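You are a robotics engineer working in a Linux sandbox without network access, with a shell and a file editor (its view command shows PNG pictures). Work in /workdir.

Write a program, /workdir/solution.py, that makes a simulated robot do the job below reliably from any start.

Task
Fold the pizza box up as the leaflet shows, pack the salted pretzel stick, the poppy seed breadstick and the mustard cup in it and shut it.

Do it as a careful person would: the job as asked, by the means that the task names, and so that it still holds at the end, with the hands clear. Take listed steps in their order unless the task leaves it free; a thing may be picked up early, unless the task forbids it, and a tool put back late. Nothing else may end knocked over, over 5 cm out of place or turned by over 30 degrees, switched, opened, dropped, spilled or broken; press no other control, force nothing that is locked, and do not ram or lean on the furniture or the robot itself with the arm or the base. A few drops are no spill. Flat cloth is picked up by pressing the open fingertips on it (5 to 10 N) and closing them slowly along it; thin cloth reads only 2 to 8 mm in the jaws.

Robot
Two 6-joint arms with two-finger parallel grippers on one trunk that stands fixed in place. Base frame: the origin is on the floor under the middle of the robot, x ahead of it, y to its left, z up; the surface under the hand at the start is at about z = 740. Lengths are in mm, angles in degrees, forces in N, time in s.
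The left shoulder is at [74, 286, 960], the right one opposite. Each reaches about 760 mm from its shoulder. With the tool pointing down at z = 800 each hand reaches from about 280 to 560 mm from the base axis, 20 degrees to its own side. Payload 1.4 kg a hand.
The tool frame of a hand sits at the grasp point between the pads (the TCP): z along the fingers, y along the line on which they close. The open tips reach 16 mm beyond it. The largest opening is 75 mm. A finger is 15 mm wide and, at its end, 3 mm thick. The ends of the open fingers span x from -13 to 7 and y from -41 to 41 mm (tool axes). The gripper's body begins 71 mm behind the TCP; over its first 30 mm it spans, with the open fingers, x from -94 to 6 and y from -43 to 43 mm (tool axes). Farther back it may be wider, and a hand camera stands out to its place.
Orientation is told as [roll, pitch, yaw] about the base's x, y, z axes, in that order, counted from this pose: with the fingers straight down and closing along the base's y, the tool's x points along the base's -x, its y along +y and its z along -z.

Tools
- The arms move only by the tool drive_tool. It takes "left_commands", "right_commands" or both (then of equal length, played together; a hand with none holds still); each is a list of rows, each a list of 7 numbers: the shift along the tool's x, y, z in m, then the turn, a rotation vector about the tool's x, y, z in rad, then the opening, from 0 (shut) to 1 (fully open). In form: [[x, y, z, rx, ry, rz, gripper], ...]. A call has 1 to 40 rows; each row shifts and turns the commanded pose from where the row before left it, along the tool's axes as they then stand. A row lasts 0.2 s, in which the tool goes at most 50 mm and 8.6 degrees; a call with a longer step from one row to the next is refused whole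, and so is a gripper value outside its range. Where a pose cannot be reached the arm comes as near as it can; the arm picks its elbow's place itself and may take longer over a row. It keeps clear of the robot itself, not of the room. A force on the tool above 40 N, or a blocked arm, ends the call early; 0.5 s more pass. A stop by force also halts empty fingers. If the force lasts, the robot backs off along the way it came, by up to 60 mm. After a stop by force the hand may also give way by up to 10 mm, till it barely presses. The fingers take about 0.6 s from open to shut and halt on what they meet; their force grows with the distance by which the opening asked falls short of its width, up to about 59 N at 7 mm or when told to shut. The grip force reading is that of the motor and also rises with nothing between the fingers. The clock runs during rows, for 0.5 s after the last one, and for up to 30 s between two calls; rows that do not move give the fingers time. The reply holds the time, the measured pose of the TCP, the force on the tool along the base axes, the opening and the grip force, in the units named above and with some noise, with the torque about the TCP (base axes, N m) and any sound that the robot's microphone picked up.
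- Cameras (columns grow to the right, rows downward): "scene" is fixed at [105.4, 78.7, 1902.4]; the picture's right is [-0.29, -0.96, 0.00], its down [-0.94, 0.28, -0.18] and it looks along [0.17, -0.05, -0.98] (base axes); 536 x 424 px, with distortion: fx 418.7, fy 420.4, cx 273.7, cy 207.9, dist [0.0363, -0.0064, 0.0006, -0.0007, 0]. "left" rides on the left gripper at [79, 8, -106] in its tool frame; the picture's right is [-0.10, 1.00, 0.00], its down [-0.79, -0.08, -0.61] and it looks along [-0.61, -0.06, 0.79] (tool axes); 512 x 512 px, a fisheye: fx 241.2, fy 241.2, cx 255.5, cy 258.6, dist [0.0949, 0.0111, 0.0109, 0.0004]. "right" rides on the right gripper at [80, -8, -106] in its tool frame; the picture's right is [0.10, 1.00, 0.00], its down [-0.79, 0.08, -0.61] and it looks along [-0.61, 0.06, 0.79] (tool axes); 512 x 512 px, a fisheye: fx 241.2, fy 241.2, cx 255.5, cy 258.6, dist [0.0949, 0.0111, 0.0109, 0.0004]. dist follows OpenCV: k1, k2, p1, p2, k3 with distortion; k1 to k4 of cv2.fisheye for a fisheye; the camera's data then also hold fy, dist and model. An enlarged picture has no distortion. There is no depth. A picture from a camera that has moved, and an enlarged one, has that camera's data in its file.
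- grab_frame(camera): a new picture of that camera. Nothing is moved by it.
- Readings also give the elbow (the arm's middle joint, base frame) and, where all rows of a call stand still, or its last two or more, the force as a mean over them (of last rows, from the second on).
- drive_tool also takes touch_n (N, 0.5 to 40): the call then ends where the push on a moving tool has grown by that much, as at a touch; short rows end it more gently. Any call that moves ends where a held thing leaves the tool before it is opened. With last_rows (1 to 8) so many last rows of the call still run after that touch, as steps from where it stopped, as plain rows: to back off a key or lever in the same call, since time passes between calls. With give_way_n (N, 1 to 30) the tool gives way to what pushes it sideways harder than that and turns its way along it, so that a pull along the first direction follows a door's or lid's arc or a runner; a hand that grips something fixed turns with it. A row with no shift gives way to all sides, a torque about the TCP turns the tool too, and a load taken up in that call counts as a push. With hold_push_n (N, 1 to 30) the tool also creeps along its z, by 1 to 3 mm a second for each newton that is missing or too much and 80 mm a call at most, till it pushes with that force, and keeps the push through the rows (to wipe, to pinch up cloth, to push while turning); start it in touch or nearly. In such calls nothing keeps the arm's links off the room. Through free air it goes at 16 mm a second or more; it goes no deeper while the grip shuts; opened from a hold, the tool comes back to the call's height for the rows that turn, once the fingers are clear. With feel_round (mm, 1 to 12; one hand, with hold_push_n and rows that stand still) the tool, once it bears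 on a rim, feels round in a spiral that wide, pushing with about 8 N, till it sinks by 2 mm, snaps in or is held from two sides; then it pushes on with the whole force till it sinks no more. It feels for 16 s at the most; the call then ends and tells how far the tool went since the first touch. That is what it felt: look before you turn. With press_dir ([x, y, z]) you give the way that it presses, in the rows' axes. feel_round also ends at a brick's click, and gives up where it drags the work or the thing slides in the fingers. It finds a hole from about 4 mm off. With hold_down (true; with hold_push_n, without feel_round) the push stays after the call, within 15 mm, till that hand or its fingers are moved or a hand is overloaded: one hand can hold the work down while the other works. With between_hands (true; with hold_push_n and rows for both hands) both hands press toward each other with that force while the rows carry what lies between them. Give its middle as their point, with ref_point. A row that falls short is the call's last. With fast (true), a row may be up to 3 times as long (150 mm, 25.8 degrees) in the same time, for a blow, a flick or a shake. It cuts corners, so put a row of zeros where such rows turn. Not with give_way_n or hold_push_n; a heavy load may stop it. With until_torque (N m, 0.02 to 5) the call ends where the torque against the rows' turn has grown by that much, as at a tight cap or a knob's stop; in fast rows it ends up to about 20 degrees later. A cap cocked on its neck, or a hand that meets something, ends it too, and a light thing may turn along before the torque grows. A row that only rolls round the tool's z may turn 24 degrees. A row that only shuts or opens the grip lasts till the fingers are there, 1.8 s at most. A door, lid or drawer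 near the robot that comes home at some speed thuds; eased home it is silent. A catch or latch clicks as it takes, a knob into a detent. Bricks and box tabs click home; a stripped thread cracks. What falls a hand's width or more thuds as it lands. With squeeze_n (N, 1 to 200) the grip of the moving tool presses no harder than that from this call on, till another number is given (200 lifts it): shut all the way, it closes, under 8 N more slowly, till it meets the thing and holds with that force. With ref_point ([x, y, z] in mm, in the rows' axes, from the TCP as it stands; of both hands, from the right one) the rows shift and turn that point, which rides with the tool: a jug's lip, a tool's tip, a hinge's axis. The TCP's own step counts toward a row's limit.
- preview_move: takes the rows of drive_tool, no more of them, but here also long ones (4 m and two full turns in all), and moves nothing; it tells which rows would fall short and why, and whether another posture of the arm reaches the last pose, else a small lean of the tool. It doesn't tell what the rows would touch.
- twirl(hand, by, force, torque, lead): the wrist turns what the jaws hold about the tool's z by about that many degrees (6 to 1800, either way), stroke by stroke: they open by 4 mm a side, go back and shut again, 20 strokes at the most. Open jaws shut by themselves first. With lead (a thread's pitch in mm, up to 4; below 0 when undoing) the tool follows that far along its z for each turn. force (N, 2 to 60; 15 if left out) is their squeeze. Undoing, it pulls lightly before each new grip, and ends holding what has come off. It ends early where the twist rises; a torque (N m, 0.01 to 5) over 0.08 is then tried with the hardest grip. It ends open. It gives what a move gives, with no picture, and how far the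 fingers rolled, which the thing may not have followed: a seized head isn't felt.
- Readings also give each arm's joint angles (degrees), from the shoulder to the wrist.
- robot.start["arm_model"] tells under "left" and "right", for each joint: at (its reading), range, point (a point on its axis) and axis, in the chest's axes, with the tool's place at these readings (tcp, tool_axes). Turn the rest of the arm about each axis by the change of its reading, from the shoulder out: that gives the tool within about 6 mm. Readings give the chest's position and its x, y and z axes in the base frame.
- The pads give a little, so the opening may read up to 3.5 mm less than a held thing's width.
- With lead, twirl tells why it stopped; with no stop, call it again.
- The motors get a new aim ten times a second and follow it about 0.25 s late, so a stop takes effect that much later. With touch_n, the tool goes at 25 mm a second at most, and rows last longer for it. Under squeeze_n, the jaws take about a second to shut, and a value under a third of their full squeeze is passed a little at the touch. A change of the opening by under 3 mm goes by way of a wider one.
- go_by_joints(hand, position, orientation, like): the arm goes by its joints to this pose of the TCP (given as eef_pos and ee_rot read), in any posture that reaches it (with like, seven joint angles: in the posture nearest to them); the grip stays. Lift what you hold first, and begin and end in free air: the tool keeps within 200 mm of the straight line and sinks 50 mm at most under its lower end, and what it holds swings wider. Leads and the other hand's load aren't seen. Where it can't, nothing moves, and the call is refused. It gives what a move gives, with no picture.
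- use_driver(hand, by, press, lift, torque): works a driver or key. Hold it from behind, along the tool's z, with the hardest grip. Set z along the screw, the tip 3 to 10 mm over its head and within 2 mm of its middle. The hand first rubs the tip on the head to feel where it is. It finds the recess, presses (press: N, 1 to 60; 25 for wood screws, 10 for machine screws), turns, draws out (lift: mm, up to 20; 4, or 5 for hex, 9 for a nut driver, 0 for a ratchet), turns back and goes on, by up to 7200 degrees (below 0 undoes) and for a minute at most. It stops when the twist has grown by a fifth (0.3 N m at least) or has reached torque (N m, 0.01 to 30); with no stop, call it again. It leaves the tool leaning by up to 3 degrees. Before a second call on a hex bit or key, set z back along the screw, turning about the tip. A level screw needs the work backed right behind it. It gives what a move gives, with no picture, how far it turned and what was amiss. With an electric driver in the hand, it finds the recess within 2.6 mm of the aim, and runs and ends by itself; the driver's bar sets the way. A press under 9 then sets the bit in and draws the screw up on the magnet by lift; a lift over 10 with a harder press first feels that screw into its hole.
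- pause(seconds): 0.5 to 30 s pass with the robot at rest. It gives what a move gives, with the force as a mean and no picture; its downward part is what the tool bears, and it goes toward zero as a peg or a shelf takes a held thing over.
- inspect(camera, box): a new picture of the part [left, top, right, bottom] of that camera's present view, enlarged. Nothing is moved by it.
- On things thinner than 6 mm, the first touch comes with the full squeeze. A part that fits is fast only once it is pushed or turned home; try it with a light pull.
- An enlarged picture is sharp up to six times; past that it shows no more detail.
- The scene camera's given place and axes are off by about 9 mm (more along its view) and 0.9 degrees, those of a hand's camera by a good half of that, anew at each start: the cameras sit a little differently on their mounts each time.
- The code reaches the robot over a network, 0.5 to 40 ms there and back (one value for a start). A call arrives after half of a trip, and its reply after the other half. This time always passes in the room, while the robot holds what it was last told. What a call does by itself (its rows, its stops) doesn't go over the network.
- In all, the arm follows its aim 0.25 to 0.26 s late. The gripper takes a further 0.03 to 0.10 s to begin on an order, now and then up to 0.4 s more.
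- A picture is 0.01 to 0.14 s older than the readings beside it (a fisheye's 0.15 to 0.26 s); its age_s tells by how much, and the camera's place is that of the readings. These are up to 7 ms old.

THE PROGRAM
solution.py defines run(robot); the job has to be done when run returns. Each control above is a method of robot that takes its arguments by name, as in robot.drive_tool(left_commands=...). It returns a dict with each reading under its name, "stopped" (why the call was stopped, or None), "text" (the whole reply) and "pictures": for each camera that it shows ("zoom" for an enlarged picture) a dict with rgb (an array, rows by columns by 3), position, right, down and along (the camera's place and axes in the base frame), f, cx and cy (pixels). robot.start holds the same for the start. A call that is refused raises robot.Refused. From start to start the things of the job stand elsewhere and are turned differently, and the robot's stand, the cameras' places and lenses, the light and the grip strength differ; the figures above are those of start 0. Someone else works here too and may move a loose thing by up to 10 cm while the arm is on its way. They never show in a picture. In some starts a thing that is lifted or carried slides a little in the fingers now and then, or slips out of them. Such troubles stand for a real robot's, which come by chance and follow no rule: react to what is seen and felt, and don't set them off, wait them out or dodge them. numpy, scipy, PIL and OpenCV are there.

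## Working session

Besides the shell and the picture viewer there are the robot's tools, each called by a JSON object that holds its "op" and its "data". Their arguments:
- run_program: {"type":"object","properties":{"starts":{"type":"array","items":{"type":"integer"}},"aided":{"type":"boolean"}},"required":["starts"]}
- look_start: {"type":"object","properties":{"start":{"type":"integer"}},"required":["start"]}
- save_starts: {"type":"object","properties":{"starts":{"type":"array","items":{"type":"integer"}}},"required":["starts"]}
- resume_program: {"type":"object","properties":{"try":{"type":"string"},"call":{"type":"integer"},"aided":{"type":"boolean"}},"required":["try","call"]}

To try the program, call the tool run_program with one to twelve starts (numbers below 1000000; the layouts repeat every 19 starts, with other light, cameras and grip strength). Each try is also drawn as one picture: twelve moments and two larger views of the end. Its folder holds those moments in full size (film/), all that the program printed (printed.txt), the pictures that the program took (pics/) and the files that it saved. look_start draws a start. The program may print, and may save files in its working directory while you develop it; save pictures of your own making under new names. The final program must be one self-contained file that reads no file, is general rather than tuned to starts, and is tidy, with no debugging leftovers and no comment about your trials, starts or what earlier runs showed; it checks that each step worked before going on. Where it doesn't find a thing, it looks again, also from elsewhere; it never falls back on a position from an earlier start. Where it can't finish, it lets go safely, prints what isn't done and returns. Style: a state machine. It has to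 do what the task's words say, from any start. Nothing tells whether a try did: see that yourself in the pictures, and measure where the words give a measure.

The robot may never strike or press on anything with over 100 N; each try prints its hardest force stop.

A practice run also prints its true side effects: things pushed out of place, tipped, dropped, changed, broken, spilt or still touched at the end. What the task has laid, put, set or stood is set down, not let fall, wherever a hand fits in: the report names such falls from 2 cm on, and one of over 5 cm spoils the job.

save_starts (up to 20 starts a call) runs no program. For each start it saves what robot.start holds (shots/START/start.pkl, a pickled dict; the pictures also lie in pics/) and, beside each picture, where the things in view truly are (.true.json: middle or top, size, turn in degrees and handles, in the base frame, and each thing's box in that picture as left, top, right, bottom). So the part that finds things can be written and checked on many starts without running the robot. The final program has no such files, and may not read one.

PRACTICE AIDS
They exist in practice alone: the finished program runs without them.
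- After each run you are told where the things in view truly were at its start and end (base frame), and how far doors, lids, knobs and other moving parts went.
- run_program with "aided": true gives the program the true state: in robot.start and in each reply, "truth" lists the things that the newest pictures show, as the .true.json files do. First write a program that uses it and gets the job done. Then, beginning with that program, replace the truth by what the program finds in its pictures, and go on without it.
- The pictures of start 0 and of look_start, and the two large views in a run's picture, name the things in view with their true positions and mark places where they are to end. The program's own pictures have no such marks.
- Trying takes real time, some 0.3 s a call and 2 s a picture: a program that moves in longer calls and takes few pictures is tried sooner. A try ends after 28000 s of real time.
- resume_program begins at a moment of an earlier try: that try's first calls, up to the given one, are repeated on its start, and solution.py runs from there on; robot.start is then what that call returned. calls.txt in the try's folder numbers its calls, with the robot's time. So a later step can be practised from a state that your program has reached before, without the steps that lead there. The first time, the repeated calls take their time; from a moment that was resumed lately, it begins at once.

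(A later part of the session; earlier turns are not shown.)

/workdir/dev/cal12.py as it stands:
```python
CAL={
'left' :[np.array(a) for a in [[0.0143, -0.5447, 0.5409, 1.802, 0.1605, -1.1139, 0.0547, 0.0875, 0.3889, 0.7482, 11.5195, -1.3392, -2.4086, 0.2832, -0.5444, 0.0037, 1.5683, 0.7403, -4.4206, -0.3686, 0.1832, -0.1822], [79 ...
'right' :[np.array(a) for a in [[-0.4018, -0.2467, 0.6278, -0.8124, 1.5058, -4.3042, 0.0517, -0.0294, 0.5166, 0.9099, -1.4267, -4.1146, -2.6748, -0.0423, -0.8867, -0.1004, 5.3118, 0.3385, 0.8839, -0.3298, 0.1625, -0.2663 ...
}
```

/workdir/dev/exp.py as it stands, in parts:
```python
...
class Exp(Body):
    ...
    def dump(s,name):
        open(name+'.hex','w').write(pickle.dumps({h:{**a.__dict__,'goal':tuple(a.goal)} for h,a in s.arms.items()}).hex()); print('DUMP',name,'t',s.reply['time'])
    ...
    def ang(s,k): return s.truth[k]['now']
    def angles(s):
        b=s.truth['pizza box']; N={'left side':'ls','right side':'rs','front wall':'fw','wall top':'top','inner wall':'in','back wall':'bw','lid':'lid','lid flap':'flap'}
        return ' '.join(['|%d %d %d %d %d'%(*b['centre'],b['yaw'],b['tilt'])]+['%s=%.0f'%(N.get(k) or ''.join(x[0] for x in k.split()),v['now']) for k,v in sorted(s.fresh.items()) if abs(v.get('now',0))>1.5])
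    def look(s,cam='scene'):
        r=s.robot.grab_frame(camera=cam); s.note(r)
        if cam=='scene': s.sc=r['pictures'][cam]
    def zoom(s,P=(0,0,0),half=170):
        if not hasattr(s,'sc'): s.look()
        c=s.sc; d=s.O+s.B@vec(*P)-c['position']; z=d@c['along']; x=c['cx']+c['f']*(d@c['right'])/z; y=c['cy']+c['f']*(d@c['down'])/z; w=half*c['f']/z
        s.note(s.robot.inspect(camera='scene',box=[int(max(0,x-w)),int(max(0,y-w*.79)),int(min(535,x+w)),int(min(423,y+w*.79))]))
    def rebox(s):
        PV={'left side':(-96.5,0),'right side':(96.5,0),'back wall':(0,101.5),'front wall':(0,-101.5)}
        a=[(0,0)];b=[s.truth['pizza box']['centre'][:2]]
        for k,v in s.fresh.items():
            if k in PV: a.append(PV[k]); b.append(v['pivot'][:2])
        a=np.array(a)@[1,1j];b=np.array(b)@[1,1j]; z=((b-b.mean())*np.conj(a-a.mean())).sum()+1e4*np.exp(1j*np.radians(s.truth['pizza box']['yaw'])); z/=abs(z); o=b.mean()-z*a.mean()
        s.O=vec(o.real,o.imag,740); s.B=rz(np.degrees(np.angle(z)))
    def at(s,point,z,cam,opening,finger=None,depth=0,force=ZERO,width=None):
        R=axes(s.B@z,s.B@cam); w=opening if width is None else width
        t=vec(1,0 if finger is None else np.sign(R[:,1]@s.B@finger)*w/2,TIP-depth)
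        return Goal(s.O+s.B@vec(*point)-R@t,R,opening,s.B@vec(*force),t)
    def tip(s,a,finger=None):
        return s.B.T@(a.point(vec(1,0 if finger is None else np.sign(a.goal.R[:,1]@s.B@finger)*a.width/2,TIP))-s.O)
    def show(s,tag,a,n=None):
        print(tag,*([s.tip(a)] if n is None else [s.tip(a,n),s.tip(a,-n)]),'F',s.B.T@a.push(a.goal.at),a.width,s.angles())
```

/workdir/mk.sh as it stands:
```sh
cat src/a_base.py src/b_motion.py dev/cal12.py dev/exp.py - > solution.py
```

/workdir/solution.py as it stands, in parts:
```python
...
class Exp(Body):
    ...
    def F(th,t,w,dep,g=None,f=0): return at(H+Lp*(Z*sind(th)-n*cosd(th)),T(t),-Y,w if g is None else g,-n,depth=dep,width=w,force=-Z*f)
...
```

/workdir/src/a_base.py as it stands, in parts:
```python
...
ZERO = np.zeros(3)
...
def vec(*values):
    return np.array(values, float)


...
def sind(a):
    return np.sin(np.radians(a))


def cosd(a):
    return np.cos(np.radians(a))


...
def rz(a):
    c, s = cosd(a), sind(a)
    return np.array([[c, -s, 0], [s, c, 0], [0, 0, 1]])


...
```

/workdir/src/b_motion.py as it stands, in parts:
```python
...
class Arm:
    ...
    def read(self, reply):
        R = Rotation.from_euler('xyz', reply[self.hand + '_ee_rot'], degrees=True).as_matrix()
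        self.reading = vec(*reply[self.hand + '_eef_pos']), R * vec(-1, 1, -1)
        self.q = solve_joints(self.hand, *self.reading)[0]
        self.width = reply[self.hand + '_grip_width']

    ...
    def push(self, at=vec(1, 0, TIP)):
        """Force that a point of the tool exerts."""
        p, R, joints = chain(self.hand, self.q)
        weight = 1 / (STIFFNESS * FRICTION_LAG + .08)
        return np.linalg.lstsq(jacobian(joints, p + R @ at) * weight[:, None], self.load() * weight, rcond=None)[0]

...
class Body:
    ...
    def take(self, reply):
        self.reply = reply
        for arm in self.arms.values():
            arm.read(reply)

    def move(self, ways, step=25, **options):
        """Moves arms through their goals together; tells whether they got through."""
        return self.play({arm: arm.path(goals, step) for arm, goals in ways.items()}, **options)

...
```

{"op": "resume_program", "data": {"try": "020_start12", "call": 18, "aided": true}}

```text
start 12: the program ran to its end; ended at 58 s after 4 calls; force stops 0; side effects: none; picture: runs/022_start12/film.png
truly, at the start (base frame, mm): pizza box middle [417.0, -61.0, 741.0], turned 6.0 degrees; salted pretzel stick middle [316.0, -386.0, 766.0], turned 55.0 degrees; pizza box inside top [417.0, -59.0, 743.0], turned 6.0 degrees; poppy seed breadstick middle [372.0, -429.0, 766.0], turned 50.0 degrees; mustard cup middle [230.0, 421.0, 755.0], turned 170.0 degrees; pizza box left front ear middle [309.0, -200.0, 741.0], turned to -0.0 degrees (shut 90.0, open 0.0); pizza box inner wall middle [436.0, -245.0, 741.0], turned to 0.0 degrees (shut 90.0, open 0.0); pizza box wall top middle [433.0, -217.0, 741.0], turned to -0.0 degrees (shut 90.0, open 0.0); pizza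 box front wall middle [430.0, -188.0, 741.0], turned to -0.0 degrees (shut 90.0, open 0.0); white serving board middle [344.0, -408.0, 746.0], turned -37.0 degrees; pizza box lid flap middle [381.0, 304.0, 741.0], turned to 0.0 degrees (shut 90.0, open 0.0); pizza box left side middle [296.0, -73.0, 741.0], turned to 0.0 degrees (shut 90.0, open 0.0); pizza box left lid wing middle [281.0, 179.0, 741.0], turned to 0.0 degrees (shut 90.0, open 0.0); pizza box right front ear middle [551.0, -176.0, 741.0], turned to -0.0 degrees (shut 90.0, open 0.0); pizza box lid middle [393.0, 187.0, 741.0], turned to 0.0 degrees (shut 90.0, open 0.0); pizza box left back ear middle [283.0, 53.0, 741.0], turned to 0.0 degrees (shut 90.0, open 0.0)
truly, at the end (base frame, mm): pizza box middle [434.0, -55.0, 741.0], turned 6.0 degrees; salted pretzel stick middle [316.0, -386.0, 766.0], turned 55.0 degrees; pizza box inside top [434.0, -53.0, 743.0], turned 6.0 degrees; poppy seed breadstick middle [372.0, -429.0, 766.0], turned 50.0 degrees; mustard cup middle [230.0, 421.0, 755.0], turned 170.0 degrees; pizza box left side middle [316.0, -67.0, 755.0], turned to 30.6 degrees (shut 90.0, open 0.0); pizza box left back ear middle [303.0, 59.0, 755.0], turned to 0.2 degrees (shut 90.0, open 0.0); pizza box left front ear middle [330.0, -194.0, 755.0], turned to 0.0 degrees (shut 90.0, open 0.0); pizza box back wall middle [421.0, 72.0, 742.0], turned to 0.1 degrees (shut 90.0, open 0.0); pizza box front wall middle [448.0, -181.0, 742.0], turned to 0.1 degrees (shut 90.0, open 0.0); pizza box wall top middle [451.0, -210.0, 742.0], turned to -0.0 degrees (shut 90.0, open 0.0); pizza box inner wall middle [454.0, -238.0, 742.0], turned to -0.0 degrees (shut 90.0, open 0.0); pizza box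 left lid wing middle [296.0, 185.0, 742.0], turned to 0.1 degrees (shut 90.0, open 0.0); pizza box right side middle [556.0, -42.0, 742.0], turned to 0.2 degrees (shut 90.0, open 0.0); pizza box lid flap middle [396.0, 310.0, 742.0], turned to 0.0 degrees (shut 90.0, open 0.0); pizza box lid middle [408.0, 193.0, 742.0], turned to -0.1 degrees (shut 90.0, open 0.0)
truly, parts that move: pizza box left front ear turns from 90 (shut) to 0 (open) degrees: -0 at the start, -0 to -0 on the way, 0 at the end; pizza box inner wall turns from 90 (shut) to 0 (open) degrees: 0 at the start, 0 to 0 on the way, -0 at the end; pizza box wall top turns from 90 (shut) to 0 (open) degrees: -0 at the start, -0 to -0 on the way, -0 at the end; pizza box front wall turns from 90 (shut) to 0 (open) degrees: -0 at the start, -0 to 0.2 on the way, 0.1 at the end; pizza box lid flap turns from 90 (shut) to 0 (open) degrees: 0 at the start, 0 to 0 on the way, 0 at the end; pizza box left side turns from 90 (shut) to 0 (open) degrees: 0 at the start, 0 to 67.5 on the way, 30.6 at the end; pizza box left lid wing turns from 90 (shut) to 0 (open) degrees: 0 at the start, 0 to 0.1 on the way, 0.1 at the end; pizza box right front ear turns from 90 (shut) to 0 (open) degrees: -0 at the start, -0 to -0 on the way, -0 at the end
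0.0 down [-126.8   -2.     6.5] F [ 0.2 -0.  -0.6] 40.3 |417 -60 741 6 0 ls=15
49.2 fork [-103.6    0.    39.5] F [-1.1  0.4 -4.6] 2.3 |425 -58 741 6 0 ls=68
0.0 open [-115.1    2.7   35.1] F [ 0.8 -0.2 -3.9] 40.3 |434 -55 741 6 0 ls=31
0.0 end [-133.1   -0.9   34.5] F [ 0.7 -0.2 -3.5] 40.3 |434 -55 741 6 0 ls=31
```

```bash
cd /workdir && cat > e.py <<'E'
def run(robot):
    G=Exp(robot); G.rebox(); at=G.at; R=G.R
    def sh(t): print(G.reply['right_grasp_force'],end=' '); G.show(t,R)
    n=X; H=vec(-96.5,0,1.5); Lp=51.5
    def T(t): return -Z*cosd(t)-n*sind(t)
    def Q(th,g,r=28,f=0): return at(H+r*(Z*sind(th)-n*cosd(th)),T(th-90),-Y,g,force=-Z*f)
    for i,(th,wait) in enumerate(((70,10),(90,0),(90,0),(90,15),(105,0),(120,0),(120,10))):
        prev=G.ang('left side')
        if prev<15: break
        e=H+Lp*(Z*sind(prev)-n*cosd(prev)); p=max(72,prev)
        G.move({R:[at(e-n*8,T(p-90),-Y,55,-n,depth=-5),at(e-n*8,T(p-90),-Y,55,-n,depth=23),at(e-n*2,T(p-90),-Y,40,-n,depth=23)]},step=10)
        G.move({R:[at(e,T(p-90),-Y,20,-n,depth=23),Q(p,0),Q(p,0)]},step=8)
        if i==0:
            G.O=G.O-45*X; G.move({R:[Q(p,0)]},step=10)
        G.rebox()
        G.move({R:[Q(a,0,f=2) for a in np.linspace(p,th,4)]}); sh(th)
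        if wait: robot.pause(seconds=wait)
        G.move({R:[Q(max(70,th-25),0),Q(max(70,th-28),60),Q(max(70,th-28),60)]}); sh('open'); G.rebox()
    G.take(robot.pause(seconds=20)); sh('end')
E
sh mk.sh < e.py
```

```text
(no output)
```

{"op": "resume_program", "data": {"try": "022_start12", "call": 21, "aided": true}}

```text
start 12: the program ran to its end; ended at 150 s after 33 calls; force stops 0; side effects: none; picture: runs/023_start12/film.png
truly, at the start (base frame, mm): pizza box middle [417.0, -61.0, 741.0], turned 6.0 degrees; salted pretzel stick middle [316.0, -386.0, 766.0], turned 55.0 degrees; pizza box inside top [417.0, -59.0, 743.0], turned 6.0 degrees; poppy seed breadstick middle [372.0, -429.0, 766.0], turned 50.0 degrees; mustard cup middle [230.0, 421.0, 755.0], turned 170.0 degrees; pizza box left front ear middle [309.0, -200.0, 741.0], turned to -0.0 degrees (shut 90.0, open 0.0); pizza box inner wall middle [436.0, -245.0, 741.0], turned to 0.0 degrees (shut 90.0, open 0.0); pizza box wall top middle [433.0, -217.0, 741.0], turned to -0.0 degrees (shut 90.0, open 0.0); pizza box front wall middle [430.0, -188.0, 741.0], turned to -0.0 degrees (shut 90.0, open 0.0); white serving board middle [344.0, -408.0, 746.0], turned -37.0 degrees; pizza box lid flap middle [381.0, 304.0, 741.0], turned to 0.0 degrees (shut 90.0, open 0.0); pizza box left side middle [296.0, -73.0, 741.0], turned to 0.0 degrees (shut 90.0, open 0.0); pizza box left lid wing middle [281.0, 179.0, 741.0], turned to 0.0 degrees (shut 90.0, open 0.0); pizza box right front ear middle [551.0, -176.0, 741.0], turned to -0.0 degrees (shut 90.0, open 0.0); pizza box lid middle [393.0, 187.0, 741.0], turned to 0.0 degrees (shut 90.0, open 0.0); pizza box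 left back ear middle [283.0, 53.0, 741.0], turned to 0.0 degrees (shut 90.0, open 0.0)
truly, at the end (base frame, mm): pizza box middle [433.0, -34.0, 741.0], turned 2.0 degrees; salted pretzel stick middle [316.0, -386.0, 766.0], turned 55.0 degrees; pizza box inside top [433.0, -33.0, 743.0], turned 2.0 degrees; poppy seed breadstick middle [372.0, -429.0, 766.0], turned 50.0 degrees; mustard cup middle [230.0, 421.0, 755.0], turned 170.0 degrees; pizza box left side middle [328.0, -39.0, 766.0], turned to 70.3 degrees (shut 90.0, open 0.0); pizza box left front ear middle [333.0, -166.0, 766.0], turned to 0.0 degrees (shut 90.0, open 0.0); pizza box left back ear middle [323.0, 88.0, 766.0], turned to 0.2 degrees (shut 90.0, open 0.0); pizza box front wall middle [438.0, -161.0, 742.0], turned to 0.4 degrees (shut 90.0, open 0.0); pizza box back wall middle [428.0, 93.0, 741.0], turned to -0.0 degrees (shut 90.0, open 0.0); pizza box wall top middle [440.0, -190.0, 742.0], turned to -0.0 degrees (shut 90.0, open 0.0); pizza box inner wall middle [441.0, -219.0, 742.0], turned to -0.0 degrees (shut 90.0, open 0.0); pizza box right side middle [555.0, -29.0, 742.0], turned to 0.8 degrees (shut 90.0, open 0.0); pizza box right front ear middle [560.0, -157.0, 742.0], turned to 0.3 degrees (shut 90.0, open 0.0); pizza box left lid wing middle [311.0, 214.0, 742.0], turned to 0.2 degrees (shut 90.0, open 0.0); pizza box right back ear middle [550.0, 97.0, 742.0], turned to 0.3 degrees (shut 90.0, open 0.0)
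truly, parts that move: pizza box left front ear turns from 90 (shut) to 0 (open) degrees: -0 at the start, -0 to -0 on the way, 0 at the end; pizza box inner wall turns from 90 (shut) to 0 (open) degrees: 0 at the start, 0 to 0 on the way, -0 at the end; pizza box wall top turns from 90 (shut) to 0 (open) degrees: -0 at the start, -0 to -0 on the way, -0 at the end; pizza box front wall turns from 90 (shut) to 0 (open) degrees: -0 at the start, -0 to 0.4 on the way, 0.4 at the end; pizza box lid flap turns from 90 (shut) to 0 (open) degrees: 0 at the start, 0 to 0 on the way, 0 at the end; pizza box left side turns from 90 (shut) to 0 (open) degrees: 0 at the start, 0 to 119.5 on the way, 70.3 at the end; pizza box left lid wing turns from 90 (shut) to 0 (open) degrees: 0 at the start, 0 to 0.2 on the way, 0.2 at the end; pizza box right front ear turns from 90 (shut) to 0 (open) degrees: -0 at the start, -0 to 0.3 on the way, 0.3 at the end
7.2 70 [-108.5    0.2   25.2] F [-0.3 -0.2 -0.3] 4.2 |399 -56 741 5 0 ls=65
0.0 open [-108.5    0.5   26.7] F [ 0.2 -0.3  0.6] 59.7 |411 -54 742 6 0 ls=36
8.6 90 [-99.3   0.6  28.1] F [ 0.1 -0.3 -1. ] 4.9 |420 -49 741 4 0 ls=82
0.1 open [-109.2   -1.8   26.9] F [0.  0.  0.8] 59.7 |425 -49 741 5 0 ls=40
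50.1 90 [-97.4   1.5  28.9] F [-0.  -0.3 -1.2] 2.1 |426 -44 741 4 0 ls=89
0.0 open [-109.2   -0.5   25.8] F [ 0.  -0.2  0.9] 60.2 |430 -44 742 5 0 ls=43
8.2 90 [-99.4  -0.4  27.3] F [ 0.1 -0.1 -0.6] 3.4 |429 -40 741 4 0 ls=87
0.0 open [-109.6   -1.5   25.9] F [ 0.3 -0.1  0.4] 59.7 |431 -40 742 4 0 ls=50
12.0 105 [-93.8  -1.2  24.8] F [ 0.6  0.1 -0.1] 2.9 |426 -38 741 4 0 ls=104
0.1 open [-106.8   -1.3   26.2] F [ 0.1 -0.1  1.3] 60.2 |429 -38 742 4 0 ls=53
UNREACH right [354. -40. 779.] [40. 74. 41. 88. 16. 62.] -4
50.2 120 [-86.1  -1.5  23.7] F [ 1.5  0.8 -0.4] 2.1 |427 -35 741 3 0 ls=119
0.1 open [-100.    -0.5   26.5] F [ 0.3 -0.2  1.7] 59.7 |432 -36 742 3 0 ls=60
UNREACH right [358. -38. 779.] [40. 76. 36. 88. 16. 62.] -6
49.7 120 [-83.6  -2.3  24.2] F [ 1.8  1.6 -1.8] 2.1 |432 -34 741 2 0 ls=119
0.0 open [-98.4  -0.6  25.7] F [0.4 0.2 1. ] 60.4 |433 -34 741 2 0 ls=70
0.1 end [-99.8  -2.8  25.8] F [0.4 0.1 1.1] 60.4 |433 -34 741 2 0 ls=70
```

```bash
cd /workdir
cat > e.py <<'E'
def run(robot):
    G=Exp(robot); G.look(); G.rebox(); at=G.at; R=G.R; L=G.L
    def sh(t): G.show(t,R)
    n=X; H=vec(-96.5,0,1.5); Lp=51.5
    def T(t): return -Z*cosd(t)-n*sind(t)
    def Q(th,g,r=28,f=0): return at(H+r*(Z*sind(th)-n*cosd(th)),T(th-90),-Y,g,force=-Z*f)
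    G.move({R:[Q(75,40)]+[Q(75,0)]*4})
    G.O=vec(385,-45,740); G.B=rz(0)
    G.move({R:[Q(75,0)]},step=10); G.move({R:[Q(75,30),Q(75,30,70)]}); G.rebox(); sh('moved')
    def hold(z,f): return at((0,85,z),vec(.15,-.45,-1),-X,0,force=-Z*f)
    def S(u,z,f=ZERO): return at((u,-60,z),vec(0,.3,-1),-Y,0,force=f)
    G.move({L:[hold(100,0)],R:[S(-130,70)]},step=40)
    G.move({L:[hold(3,0),hold(3,18)],R:[S(-128,42)]},step=15); G.show('hold',L)
    for u,z in ((-110,42),(-100,42),(-90,42),(-80,42),(-70,38),(-62,32),(-58,26),(-56,20)):
        G.move({R:[S(u,z)]}); sh(u)
    G.move({R:[S(-70,38),S(-100,50),S(-118,45)]},step=10); sh('rel')
    for z in (14,8):
        G.move({R:[S(-80,42),S(-62,32),S(-56,z)]},step=10); sh(z)
        G.move({R:[S(-70,38),S(-100,50),S(-118,45)]},step=10); sh('rel')
    G.zoom(); G.dump('a')
E
sh mk.sh < e.py
```

```text
(no output)
```

{"op": "resume_program", "data": {"try": "023_start12", "call": 53, "aided": true}}

```text
start 12: the program ran to its end; ended at 159 s after 20 calls; force stops 0; side effects: snack box is still touched; picture: runs/024_start12/film.png
truly, at the start (base frame, mm): pizza box middle [417.0, -61.0, 741.0], turned 6.0 degrees; salted pretzel stick middle [316.0, -386.0, 766.0], turned 55.0 degrees; pizza box inside top [417.0, -59.0, 743.0], turned 6.0 degrees; poppy seed breadstick middle [372.0, -429.0, 766.0], turned 50.0 degrees; mustard cup middle [230.0, 421.0, 755.0], turned 170.0 degrees; pizza box left front ear middle [309.0, -200.0, 741.0], turned to -0.0 degrees (shut 90.0, open 0.0); pizza box inner wall middle [436.0, -245.0, 741.0], turned to 0.0 degrees (shut 90.0, open 0.0); pizza box wall top middle [433.0, -217.0, 741.0], turned to -0.0 degrees (shut 90.0, open 0.0); pizza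 box front wall middle [430.0, -188.0, 741.0], turned to -0.0 degrees (shut 90.0, open 0.0); white serving board middle [344.0, -408.0, 746.0], turned -37.0 degrees; pizza box lid flap middle [381.0, 304.0, 741.0], turned to 0.0 degrees (shut 90.0, open 0.0); pizza box left side middle [296.0, -73.0, 741.0], turned to 0.0 degrees (shut 90.0, open 0.0); pizza box left lid wing middle [281.0, 179.0, 741.0], turned to 0.0 degrees (shut 90.0, open 0.0); pizza box right front ear middle [551.0, -176.0, 741.0], turned to -0.0 degrees (shut 90.0, open 0.0); pizza box lid middle [393.0, 187.0, 741.0], turned to 0.0 degrees (shut 90.0, open 0.0); pizza box left back ear middle [283.0, 53.0, 741.0], turned to 0.0 degrees (shut 90.0, open 0.0)
truly, at the end (base frame, mm): pizza box middle [388.0, -45.0, 741.0], turned 0.0 degrees; salted pretzel stick middle [316.0, -386.0, 766.0], turned 55.0 degrees; pizza box inside top [388.0, -43.0, 743.0], turned 0.0 degrees; poppy seed breadstick middle [372.0, -429.0, 766.0], turned 50.0 degrees; mustard cup middle [230.0, 421.0, 755.0], turned 170.0 degrees; pizza box back wall middle [388.0, 83.0, 742.0], turned to 0.2 degrees (shut 90.0, open 0.0); pizza box left front ear middle [285.0, -172.0, 766.0], turned to -1.3 degrees (shut 90.0, open 0.0); pizza box left side middle [286.0, -44.0, 766.0], turned to 77.1 degrees (shut 90.0, open 0.0); pizza box left back ear middle [286.0, 82.0, 766.0], turned to -1.3 degrees (shut 90.0, open 0.0); pizza box right back ear middle [510.0, 82.0, 742.0], turned to 0.3 degrees (shut 90.0, open 0.0); pizza box front wall middle [388.0, -172.0, 742.0], turned to 0.1 degrees (shut 90.0, open 0.0); pizza box lid middle [389.0, 205.0, 742.0], turned to -0.2 degrees (shut 90.0, open 0.0); pizza box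 right side middle [510.0, -45.0, 742.0], turned to 0.8 degrees (shut 90.0, open 0.0); pizza box wall top middle [388.0, -201.0, 742.0], turned to -0.0 degrees (shut 90.0, open 0.0); pizza box inner wall middle [388.0, -229.0, 742.0], turned to -0.0 degrees (shut 90.0, open 0.0); pizza box left lid wing middle [276.0, 208.0, 742.0], turned to 0.2 degrees (shut 90.0, open 0.0)
truly, parts that move: pizza box left front ear turns from 90 (shut) to 0 (open) degrees: -0 at the start, -2.2 to -0 on the way, -1.3 at the end; pizza box inner wall turns from 90 (shut) to 0 (open) degrees: 0 at the start, 0 to 0 on the way, -0 at the end; pizza box wall top turns from 90 (shut) to 0 (open) degrees: -0 at the start, -0 to -0 on the way, -0 at the end; pizza box front wall turns from 90 (shut) to 0 (open) degrees: -0 at the start, -0 to 0.4 on the way, 0.1 at the end; pizza box lid flap turns from 90 (shut) to 0 (open) degrees: 0 at the start, 0 to 0 on the way, 0 at the end; pizza box left side turns from 90 (shut) to 0 (open) degrees: 0 at the start, 0 to 135.3 on the way, 77.1 at the end; pizza box left lid wing turns from 90 (shut) to 0 (open) degrees: 0 at the start, 0 to 0.2 on the way, 0.2 at the end; pizza box right front ear turns from 90 (shut) to 0 (open) degrees: -0 at the start, -0 to 0.3 on the way, 0.3 at the end
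moved [-118.8    1.2   72.7] F [ 0.9 -0.8 -2.4] 30.0 |388 -45 742 0 0 ls=70
hold [-6.8 84.5  3.6] F [  0.4   0.7 -17.9] 0.0 |388 -45 741 0 0 ls=70
-110 [-114.5  -61.9   43.6] F [ 0.4 -0.1 -0.7] 0.0 |388 -45 741 0 0 ls=74
-100 [-110.5  -61.7   43.7] F [ 1.5 -0.1 -1.9] 0.0 |388 -45 741 0 0 ls=80
-90 [-101.   -61.5   44.3] F [ 1.6 -0.1 -2.3] 0.0 |388 -45 741 0 0 ls=90
-80 [-92.5 -61.7  43.6] F [ 1.6 -0.2 -1.6] 0.0 |388 -45 741 0 0 ls=100
-70 [-87.7 -62.   38.7] F [ 2.1 -0.4 -1.3] 0.0 |388 -45 741 0 0 ls=108
-62 [-82.7 -62.1  33.9] F [ 2.6 -0.4 -2.2] 0.0 |388 -45 741 0 0 ls=118
-58 [-77.9 -62.2  30.4] F [ 2.7 -0.  -4.2] 0.0 |388 -45 741 0 0 ls=128
-56 [-76.9 -61.3  25.2] F [ 2.9 -0.  -5. ] 0.0 |388 -45 741 0 0 ls=135
rel [-118.6  -60.1   46.7] F [ 0.  -0.2 -0.5] 0.0 |388 -45 741 0 0 ls=74
14 [-82.  -59.1  20.2] F [ 3.8 -0.4 -6.2] 0.0 |388 -45 741 0 0 lbe=-2 lfe=-2 ls=135
rel [-118.9  -59.6   47.4] F [ 0.1 -0.3 -0.7] 0.0 |388 -45 741 0 0 ls=76
8 [-86.8 -59.6  15.4] F [ 4.4 -0.3 -7.6] 0.0 |388 -45 741 0 0 lbe=-2 lfe=-2 ls=135
rel [-119.7  -60.    47. ] F [ 0.1 -0.3 -0.5] 0.0 |388 -45 741 0 0 ls=77
DUMP a t 158.5
```

```bash
cd /workdir
cat > e.py <<'E'
def run(robot):
    G=Exp(robot,STATE); G.look(); G.rebox(); at=G.at; R=G.R; L=G.L
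    def sh(t): G.show(t,R)
    def S(u,z,f=ZERO): return at((u,-60,z),vec(0,.3,-1),-Y,0,force=f)
    for waits in ((5,),(15,),(30,30)):
        G.move({R:[S(-80,42),S(-70,32,X*2),S(-68,29,X*3-Z*4)]},step=10); sh(waits)
        for w in waits: robot.pause(seconds=w)
        G.move({R:[S(-70,38),S(-100,50),S(-118,45)]},step=10); print(G.ang('left side'))
    for i in range(2): G.take(robot.pause(seconds=30)); print(G.ang('left side'))
    G.dump('a')
E
cat > rs.sh <<'E'
(echo "STATE='$(cat runs/$1_start*/${2:-a}.hex)'"; cat e.py) | sh mk.sh; tail -1 runs/$1_start*/calls.txt
E
sh rs.sh 024
```

```text
73 158.6 s inspect
```

{"op": "resume_program", "data": {"try": "024_start12", "call": 73, "aided": true}}

```text
start 12: the program ran to its end; ended at 314 s after 13 calls; force stops 0; side effects: snack box is still touched; picture: runs/025_start12/film.png
truly, at the start (base frame, mm): pizza box middle [417.0, -61.0, 741.0], turned 6.0 degrees; salted pretzel stick middle [316.0, -386.0, 766.0], turned 55.0 degrees; pizza box inside top [417.0, -59.0, 743.0], turned 6.0 degrees; poppy seed breadstick middle [372.0, -429.0, 766.0], turned 50.0 degrees; mustard cup middle [230.0, 421.0, 755.0], turned 170.0 degrees; pizza box left front ear middle [309.0, -200.0, 741.0], turned to -0.0 degrees (shut 90.0, open 0.0); pizza box inner wall middle [436.0, -245.0, 741.0], turned to 0.0 degrees (shut 90.0, open 0.0); pizza box wall top middle [433.0, -217.0, 741.0], turned to -0.0 degrees (shut 90.0, open 0.0); pizza box front wall middle [430.0, -188.0, 741.0], turned to -0.0 degrees (shut 90.0, open 0.0); white serving board middle [344.0, -408.0, 746.0], turned -37.0 degrees; pizza box lid flap middle [381.0, 304.0, 741.0], turned to 0.0 degrees (shut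 90.0, open 0.0); pizza box left side middle [296.0, -73.0, 741.0], turned to 0.0 degrees (shut 90.0, open 0.0); pizza box left lid wing middle [281.0, 179.0, 741.0], turned to 0.0 degrees (shut 90.0, open 0.0); pizza box right front ear middle [551.0, -176.0, 741.0], turned to -0.0 degrees (shut 90.0, open 0.0); pizza box lid middle [393.0, 187.0, 741.0], turned to 0.0 degrees (shut 90.0, open 0.0); pizza box left back ear middle [283.0, 53.0, 741.0], turned to 0.0 degrees (shut 90.0, open 0.0)
truly, at the end (base frame, mm): pizza box middle [389.0, -44.0, 741.0], turned 0.0 degrees; salted pretzel stick middle [316.0, -386.0, 766.0], turned 55.0 degrees; pizza box inside top [389.0, -43.0, 743.0], turned 0.0 degrees; poppy seed breadstick middle [372.0, -429.0, 766.0], turned 50.0 degrees; mustard cup middle [230.0, 421.0, 755.0], turned 170.0 degrees; pizza box back wall middle [388.0, 83.0, 742.0], turned to 0.2 degrees (shut 90.0, open 0.0); pizza box left side middle [289.0, -45.0, 767.0], turned to 80.9 degrees (shut 90.0, open 0.0); pizza box left front ear middle [289.0, -172.0, 767.0], turned to -1.0 degrees (shut 90.0, open 0.0); pizza box left back ear middle [287.0, 82.0, 767.0], turned to -1.0 degrees (shut 90.0, open 0.0); pizza box right back ear middle [510.0, 83.0, 742.0], turned to 0.2 degrees (shut 90.0, open 0.0); pizza box front wall middle [390.0, -172.0, 742.0], turned to 0.0 degrees (shut 90.0, open 0.0); pizza box lid middle [388.0, 205.0, 742.0], turned to -0.2 degrees (shut 90.0, open 0.0); pizza box right side middle [511.0, -44.0, 742.0], turned to 0.7 degrees (shut 90.0, open 0.0); pizza box wall top middle [390.0, -200.0, 742.0], turned to -0.1 degrees (shut 90.0, open 0.0); pizza box inner wall middle [390.0, -229.0, 742.0], turned to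 -0.0 degrees (shut 90.0, open 0.0); pizza box left lid wing middle [275.0, 208.0, 742.0], turned to 0.1 degrees (shut 90.0, open 0.0)
truly, parts that move: pizza box left front ear turns from 90 (shut) to 0 (open) degrees: -0 at the start, -3.5 to -0 on the way, -1 at the end; pizza box inner wall turns from 90 (shut) to 0 (open) degrees: 0 at the start, 0 to 0 on the way, -0 at the end; pizza box wall top turns from 90 (shut) to 0 (open) degrees: -0 at the start, -0.1 to -0 on the way, -0.1 at the end; pizza box front wall turns from 90 (shut) to 0 (open) degrees: -0 at the start, -0 to 0.4 on the way, 0 at the end; pizza box lid flap turns from 90 (shut) to 0 (open) degrees: 0 at the start, 0 to 0 on the way, 0 at the end; pizza box left side turns from 90 (shut) to 0 (open) degrees: 0 at the start, 0 to 136.2 on the way, 80.9 at the end; pizza box left lid wing turns from 90 (shut) to 0 (open) degrees: 0 at the start, 0 to 0.2 on the way, 0.1 at the end; pizza box right front ear turns from 90 (shut) to 0 (open) degrees: -0 at the start, -0 to 0.3 on the way, 0.3 at the end
(5,) [-69.2 -60.4  31.1] F [ 3.1 -0.1 -4.8] 0.0 |388 -45 741 0 0 lbe=-3 lfe=-3 ls=136
80.6
(15,) [-70.1 -60.1  30.6] F [ 3.2 -0.3 -4.4] 0.0 |388 -45 741 0 0 lbe=-2 lfe=-2 ls=136
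80.9
(30, 30) [-69.1 -61.3  31.3] F [ 3.  -0.  -4.7] 0.0 |389 -45 741 0 0 lbe=-2 lfe=-2 ls=136
81.0
80.9
80.9
DUMP a t 313.6
```

```bash
cd /workdir
cat > e.py <<'E'
def run(robot):
    G=Exp(robot,STATE); G.look(); G.rebox(); at=G.at; R=G.R; L=G.L
    n=-X; H=vec(96.5,0,1.5); Lp=51.5
    def sh(t):
        p=G.tip(R,-n)-H; th=G.ang('right side'); d=Z*sind(th)-n*cosd(th); m=Z*cosd(th)+n*sind(th); F=G.B.T@R.push(R.goal.at)
        print(t,'th',th,'r %.1f off %.1f Fc %.1f Fl %.1f'%(p@d,p@m,-F@d,F@m),G.angles())
    z=vec(-.12,.4,-1)
    def E(th,fc,fl,r=Lp,off=-1.5):
        d=Z*sind(th)-n*cosd(th); m=Z*cosd(th)+n*sind(th)
        return at(H-Y*70+d*r+m*off,z,-Y,75,-n,force=m*fl-d*fc)
    G.move({R:[at((-100,-70,80),z,-Y,75),E(0,0,0,60,80),E(0,0,0,58,10)]},step=30)
    G.move({R:[E(0,0,-3,57)]*2}); sh('down')
    G.move({R:[E(0,3,-3),E(0,6,-3)]}); sh('edge')
    for th in (3,8,14,20,28,36,45,55,70):
        G.move({R:[E(th,5,1)]}); sh(th)
        if th>10 and G.ang('right side')<th-15: break
    G.move({R:[E(th,0,0,70,20)]}); sh('end')
    G.dump('a')
E
sh rs.sh 025
```

```text
86 313.6 s pause
```

{"op": "resume_program", "data": {"try": "025_start12", "call": 86, "aided": true}}

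```text
start 12: the program ran to its end; ended at 323 s after 9 calls; force stops 1, the hardest at 40 N; side effects: snack box is still touched; picture: runs/026_start12/film.png
truly, at the start (base frame, mm): pizza box middle [417.0, -61.0, 741.0], turned 6.0 degrees; salted pretzel stick middle [316.0, -386.0, 766.0], turned 55.0 degrees; pizza box inside top [417.0, -59.0, 743.0], turned 6.0 degrees; poppy seed breadstick middle [372.0, -429.0, 766.0], turned 50.0 degrees; mustard cup middle [230.0, 421.0, 755.0], turned 170.0 degrees; pizza box left front ear middle [309.0, -200.0, 741.0], turned to -0.0 degrees (shut 90.0, open 0.0); pizza box inner wall middle [436.0, -245.0, 741.0], turned to 0.0 degrees (shut 90.0, open 0.0); pizza box wall top middle [433.0, -217.0, 741.0], turned to -0.0 degrees (shut 90.0, open 0.0); pizza box front wall middle [430.0, -188.0, 741.0], turned to -0.0 degrees (shut 90.0, open 0.0); white serving board middle [344.0, -408.0, 746.0], turned -37.0 degrees; pizza box lid flap middle [381.0, 304.0, 741.0], turned to 0.0 degrees (shut 90.0, open 0.0); pizza box left side middle [296.0, -73.0, 741.0], turned to 0.0 degrees (shut 90.0, open 0.0); pizza box left lid wing middle [281.0, 179.0, 741.0], turned to 0.0 degrees (shut 90.0, open 0.0); pizza box right front ear middle [551.0, -176.0, 741.0], turned to -0.0 degrees (shut 90.0, open 0.0); pizza box lid middle [393.0, 187.0, 741.0], turned to 0.0 degrees (shut 90.0, open 0.0); pizza box left back ear middle [283.0, 53.0, 741.0], turned to 0.0 degrees (shut 90.0, open 0.0)
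truly, at the end (base frame, mm): pizza box middle [360.0, -42.0, 741.0], turned -10.0 degrees; salted pretzel stick middle [316.0, -386.0, 766.0], turned 55.0 degrees; pizza box inside top [360.0, -41.0, 743.0], turned -10.0 degrees; poppy seed breadstick middle [372.0, -429.0, 766.0], turned 50.0 degrees; mustard cup middle [230.0, 421.0, 755.0], turned 170.0 degrees; pizza box back wall middle [383.0, 83.0, 741.0], turned to 0.0 degrees (shut 90.0, open 0.0); pizza box right side middle [480.0, -65.0, 741.0], turned to -0.0 degrees (shut 90.0, open 0.0); pizza box left back ear middle [283.0, 101.0, 767.0], turned to -1.0 degrees (shut 90.0, open 0.0); pizza box right front ear middle [456.0, -190.0, 742.0], turned to 0.2 degrees (shut 90.0, open 0.0); pizza box right back ear middle [503.0, 60.0, 742.0], turned to 0.3 degrees (shut 90.0, open 0.0); pizza box left side middle [261.0, -24.0, 767.0], turned to 80.6 degrees (shut 90.0, open 0.0); pizza box lid middle [405.0, 203.0, 741.0], turned to -0.0 degrees (shut 90.0, open 0.0); pizza box front wall middle [336.0, -168.0, 742.0], turned to 0.0 degrees (shut 90.0, open 0.0); pizza box right lid wing middle [516.0, 186.0, 742.0], turned to 0.5 degrees (shut 90.0, open 0.0); pizza box left lid wing middle [295.0, 226.0, 742.0], turned to 0.1 degrees (shut 90.0, open 0.0); leaflet middle [677.0, 11.0, 873.0], turned -85.0 degrees
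truly, parts that move: pizza box left front ear turns from 90 (shut) to 0 (open) degrees: -0 at the start, -3.5 to -0 on the way, -1 at the end; pizza box inner wall turns from 90 (shut) to 0 (open) degrees: 0 at the start, 0 to 0 on the way, -0 at the end; pizza box wall top turns from 90 (shut) to 0 (open) degrees: -0 at the start, -0.1 to -0 on the way, -0 at the end; pizza box front wall turns from 90 (shut) to 0 (open) degrees: -0 at the start, -0 to 0.1 on the way, 0 at the end; pizza box lid flap turns from 90 (shut) to 0 (open) degrees: 0 at the start, 0 to 0 on the way, 0 at the end; pizza box left side turns from 90 (shut) to 0 (open) degrees: 0 at the start, 0 to 136.2 on the way, 80.6 at the end; pizza box left lid wing turns from 90 (shut) to 0 (open) degrees: 0 at the start, 0 to 0.2 on the way, 0.1 at the end; pizza box right front ear turns from 90 (shut) to 0 (open) degrees: -0 at the start, -0 to 0.2 on the way, 0.2 at the end
!! 317.8 ['stopped in row 2 (right hand): the force on the tool passed its limit at 40 N (the readings are from after the stop); the commanded pose is now the measured one']
down th 0.0 r 51.6 off 0.5 Fc 0.0 Fl 0.0 |389 -45 741 0 0 ls=81
edge th 0.0 r 45.0 off 1.1 Fc 5.2 Fl -4.3 |385 -44 741 -1 0 ls=81
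3 th -0.0 r 35.3 off 0.9 Fc 3.0 Fl -0.7 |378 -43 741 -3 0 ls=81
8 th 0.0 r 21.4 off 1.4 Fc 1.7 Fl -1.0 |369 -43 742 -6 0 ls=81
14 th 0.0 r 13.2 off 1.5 Fc 1.2 Fl -0.4 |363 -43 741 -9 0 ls=81
20 th -0.0 r 4.5 off 3.5 Fc 0.6 Fl -0.3 |360 -42 741 -10 0 ls=81
end th -0.0 r 61.8 off 44.7 Fc -0.1 Fl -0.9 |360 -42 741 -10 0 ls=81
DUMP a t 323.3
```

View /workdir/runs/026_start12/film.png

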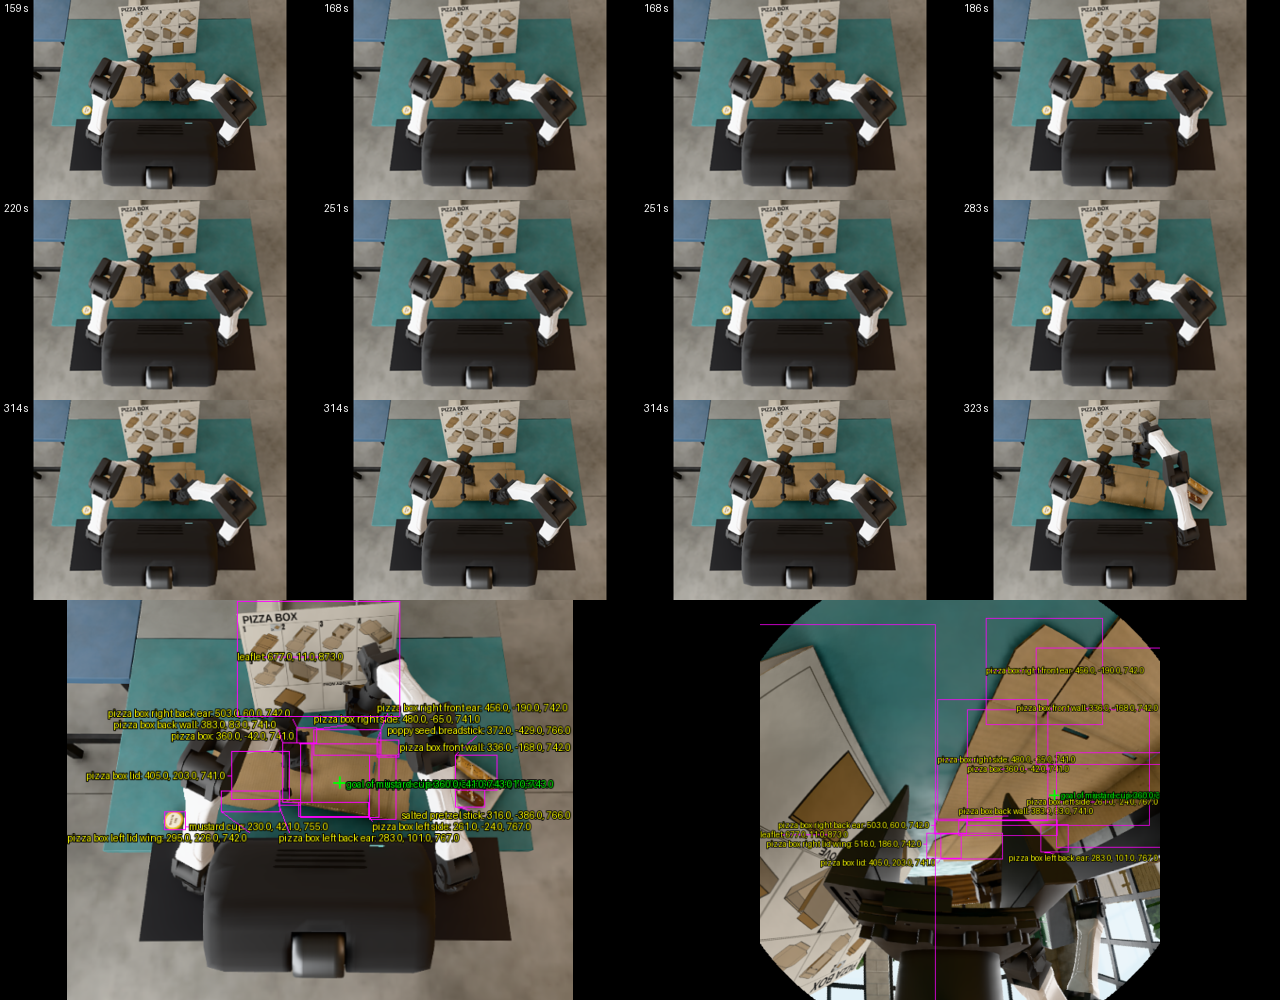

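```bash
cd /workdir && python3 - <<'E'
s=open('e.py').read()
s=s.replace("G.move({R:[E(0,0,-3,57)]*2}); sh('down')","G.move({R:[E(0,0,0,57),E(0,0,-2,57)]},step=2); sh('down')").replace("G.angles())","G.angles(),G.reply['left_ft_force'][2])")
open('e.py','w').write(s)
E
sh rs.sh 025
```

```text
86 313.6 s pause
```

{"op": "resume_program", "data": {"try": "025_start12", "call": 86, "aided": true}}

```text
start 12: the program ran to its end; ended at 324 s after 10 calls; force stops 0; side effects: snack box is still touched; picture: runs/027_start12/film.png
truly, at the start (base frame, mm): pizza box middle [417.0, -61.0, 741.0], turned 6.0 degrees; salted pretzel stick middle [316.0, -386.0, 766.0], turned 55.0 degrees; pizza box inside top [417.0, -59.0, 743.0], turned 6.0 degrees; poppy seed breadstick middle [372.0, -429.0, 766.0], turned 50.0 degrees; mustard cup middle [230.0, 421.0, 755.0], turned 170.0 degrees; pizza box left front ear middle [309.0, -200.0, 741.0], turned to -0.0 degrees (shut 90.0, open 0.0); pizza box inner wall middle [436.0, -245.0, 741.0], turned to 0.0 degrees (shut 90.0, open 0.0); pizza box wall top middle [433.0, -217.0, 741.0], turned to -0.0 degrees (shut 90.0, open 0.0); pizza box front wall middle [430.0, -188.0, 741.0], turned to -0.0 degrees (shut 90.0, open 0.0); white serving board middle [344.0, -408.0, 746.0], turned -37.0 degrees; pizza box lid flap middle [381.0, 304.0, 741.0], turned to 0.0 degrees (shut 90.0, open 0.0); pizza box left side middle [296.0, -73.0, 741.0], turned to 0.0 degrees (shut 90.0, open 0.0); pizza box left lid wing middle [281.0, 179.0, 741.0], turned to 0.0 degrees (shut 90.0, open 0.0); pizza box right front ear middle [551.0, -176.0, 741.0], turned to -0.0 degrees (shut 90.0, open 0.0);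 pizza box lid middle [393.0, 187.0, 741.0], turned to 0.0 degrees (shut 90.0, open 0.0); pizza box left back ear middle [283.0, 53.0, 741.0], turned to 0.0 degrees (shut 90.0, open 0.0)
truly, at the end (base frame, mm): pizza box middle [378.0, -44.0, 741.0], turned -3.0 degrees; salted pretzel stick middle [316.0, -386.0, 766.0], turned 55.0 degrees; pizza box inside top [378.0, -42.0, 743.0], turned -3.0 degrees; poppy seed breadstick middle [372.0, -429.0, 766.0], turned 50.0 degrees; mustard cup middle [230.0, 421.0, 755.0], turned 170.0 degrees; pizza box back wall middle [386.0, 83.0, 741.0], turned to 0.1 degrees (shut 90.0, open 0.0); pizza box right front ear middle [493.0, -179.0, 742.0], turned to 0.1 degrees (shut 90.0, open 0.0); pizza box right side middle [500.0, -51.0, 742.0], turned to 0.4 degrees (shut 90.0, open 0.0); pizza box left back ear middle [285.0, 88.0, 767.0], turned to -1.0 degrees (shut 90.0, open 0.0); pizza box right back ear middle [508.0, 75.0, 742.0], turned to 0.8 degrees (shut 90.0, open 0.0); pizza box left side middle [278.0, -38.0, 767.0], turned to 80.9 degrees (shut 90.0, open 0.0); pizza box lid middle [393.0, 205.0, 742.0], turned to -0.1 degrees (shut 90.0, open 0.0); pizza box front wall middle [371.0, -171.0, 742.0], turned to 0.1 degrees (shut 90.0, open 0.0); pizza box wall top middle [369.0, -200.0, 742.0], turned to -0.1 degrees (shut 90.0, open 0.0); pizza box inner wall middle [367.0, -228.0, 742.0], turned to -0.1 degrees (shut 90.0, open 0.0); pizza box left lid wing middle [281.0, 215.0, 742.0], turned to 0.1 degrees (shut 90.0, open 0.0)
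truly, parts that move: pizza box left front ear turns from 90 (shut) to 0 (open) degrees: -0 at the start, -1 to -0 on the way, -1 at the end; pizza box inner wall turns from 90 (shut) to 0 (open) degrees: 0 at the start, -0.1 to 0 on the way, -0.1 at the end; pizza box wall top turns from 90 (shut) to 0 (open) degrees: -0 at the start, -0.1 to -0 on the way, -0.1 at the end; pizza box front wall turns from 90 (shut) to 0 (open) degrees: -0 at the start, -0 to 0.1 on the way, 0.1 at the end; pizza box lid flap turns from 90 (shut) to 0 (open) degrees: 0 at the start, 0 to 0 on the way, 0 at the end; pizza box left side turns from 90 (shut) to 0 (open) degrees: 0 at the start, 0 to 81 on the way, 80.9 at the end; pizza box left lid wing turns from 90 (shut) to 0 (open) degrees: 0 at the start, 0 to 0.1 on the way, 0.1 at the end; pizza box right front ear turns from 90 (shut) to 0 (open) degrees: -0 at the start, -0 to 0.2 on the way, 0.1 at the end
down th 0.7 r 55.0 off 0.4 Fc 0.3 Fl -1.6 |389 -44 741 0 0 ls=81 19.6
edge th 0.6 r 50.7 off 1.3 Fc 6.0 Fl -3.3 |389 -44 741 0 0 ls=81 20.6
3 th 1.2 r 50.3 off 0.4 Fc 5.4 Fl 1.8 |389 -44 741 0 0 ls=81 21.0
8 th 5.8 r 48.1 off 2.1 Fc 5.0 Fl 1.2 |387 -44 742 0 0 ls=81 rs=6 20.8
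14 th 5.9 r 42.0 off 3.6 Fc 4.7 Fl 1.5 |383 -44 742 -2 1 ls=81 rs=6 20.4
20 th 6.1 r 36.3 off 4.1 Fc 4.3 Fl 1.8 |379 -44 743 -3 1 ls=81 rs=6 20.7
28 th 0.4 r 3.1 off 11.5 Fc 1.2 Fl 0.5 |378 -44 741 -3 0 ls=81 20.6
end th 0.4 r 53.6 off 57.5 Fc 0.5 Fl -0.5 |378 -44 741 -3 0 ls=81 20.5
DUMP a t 324.5
```

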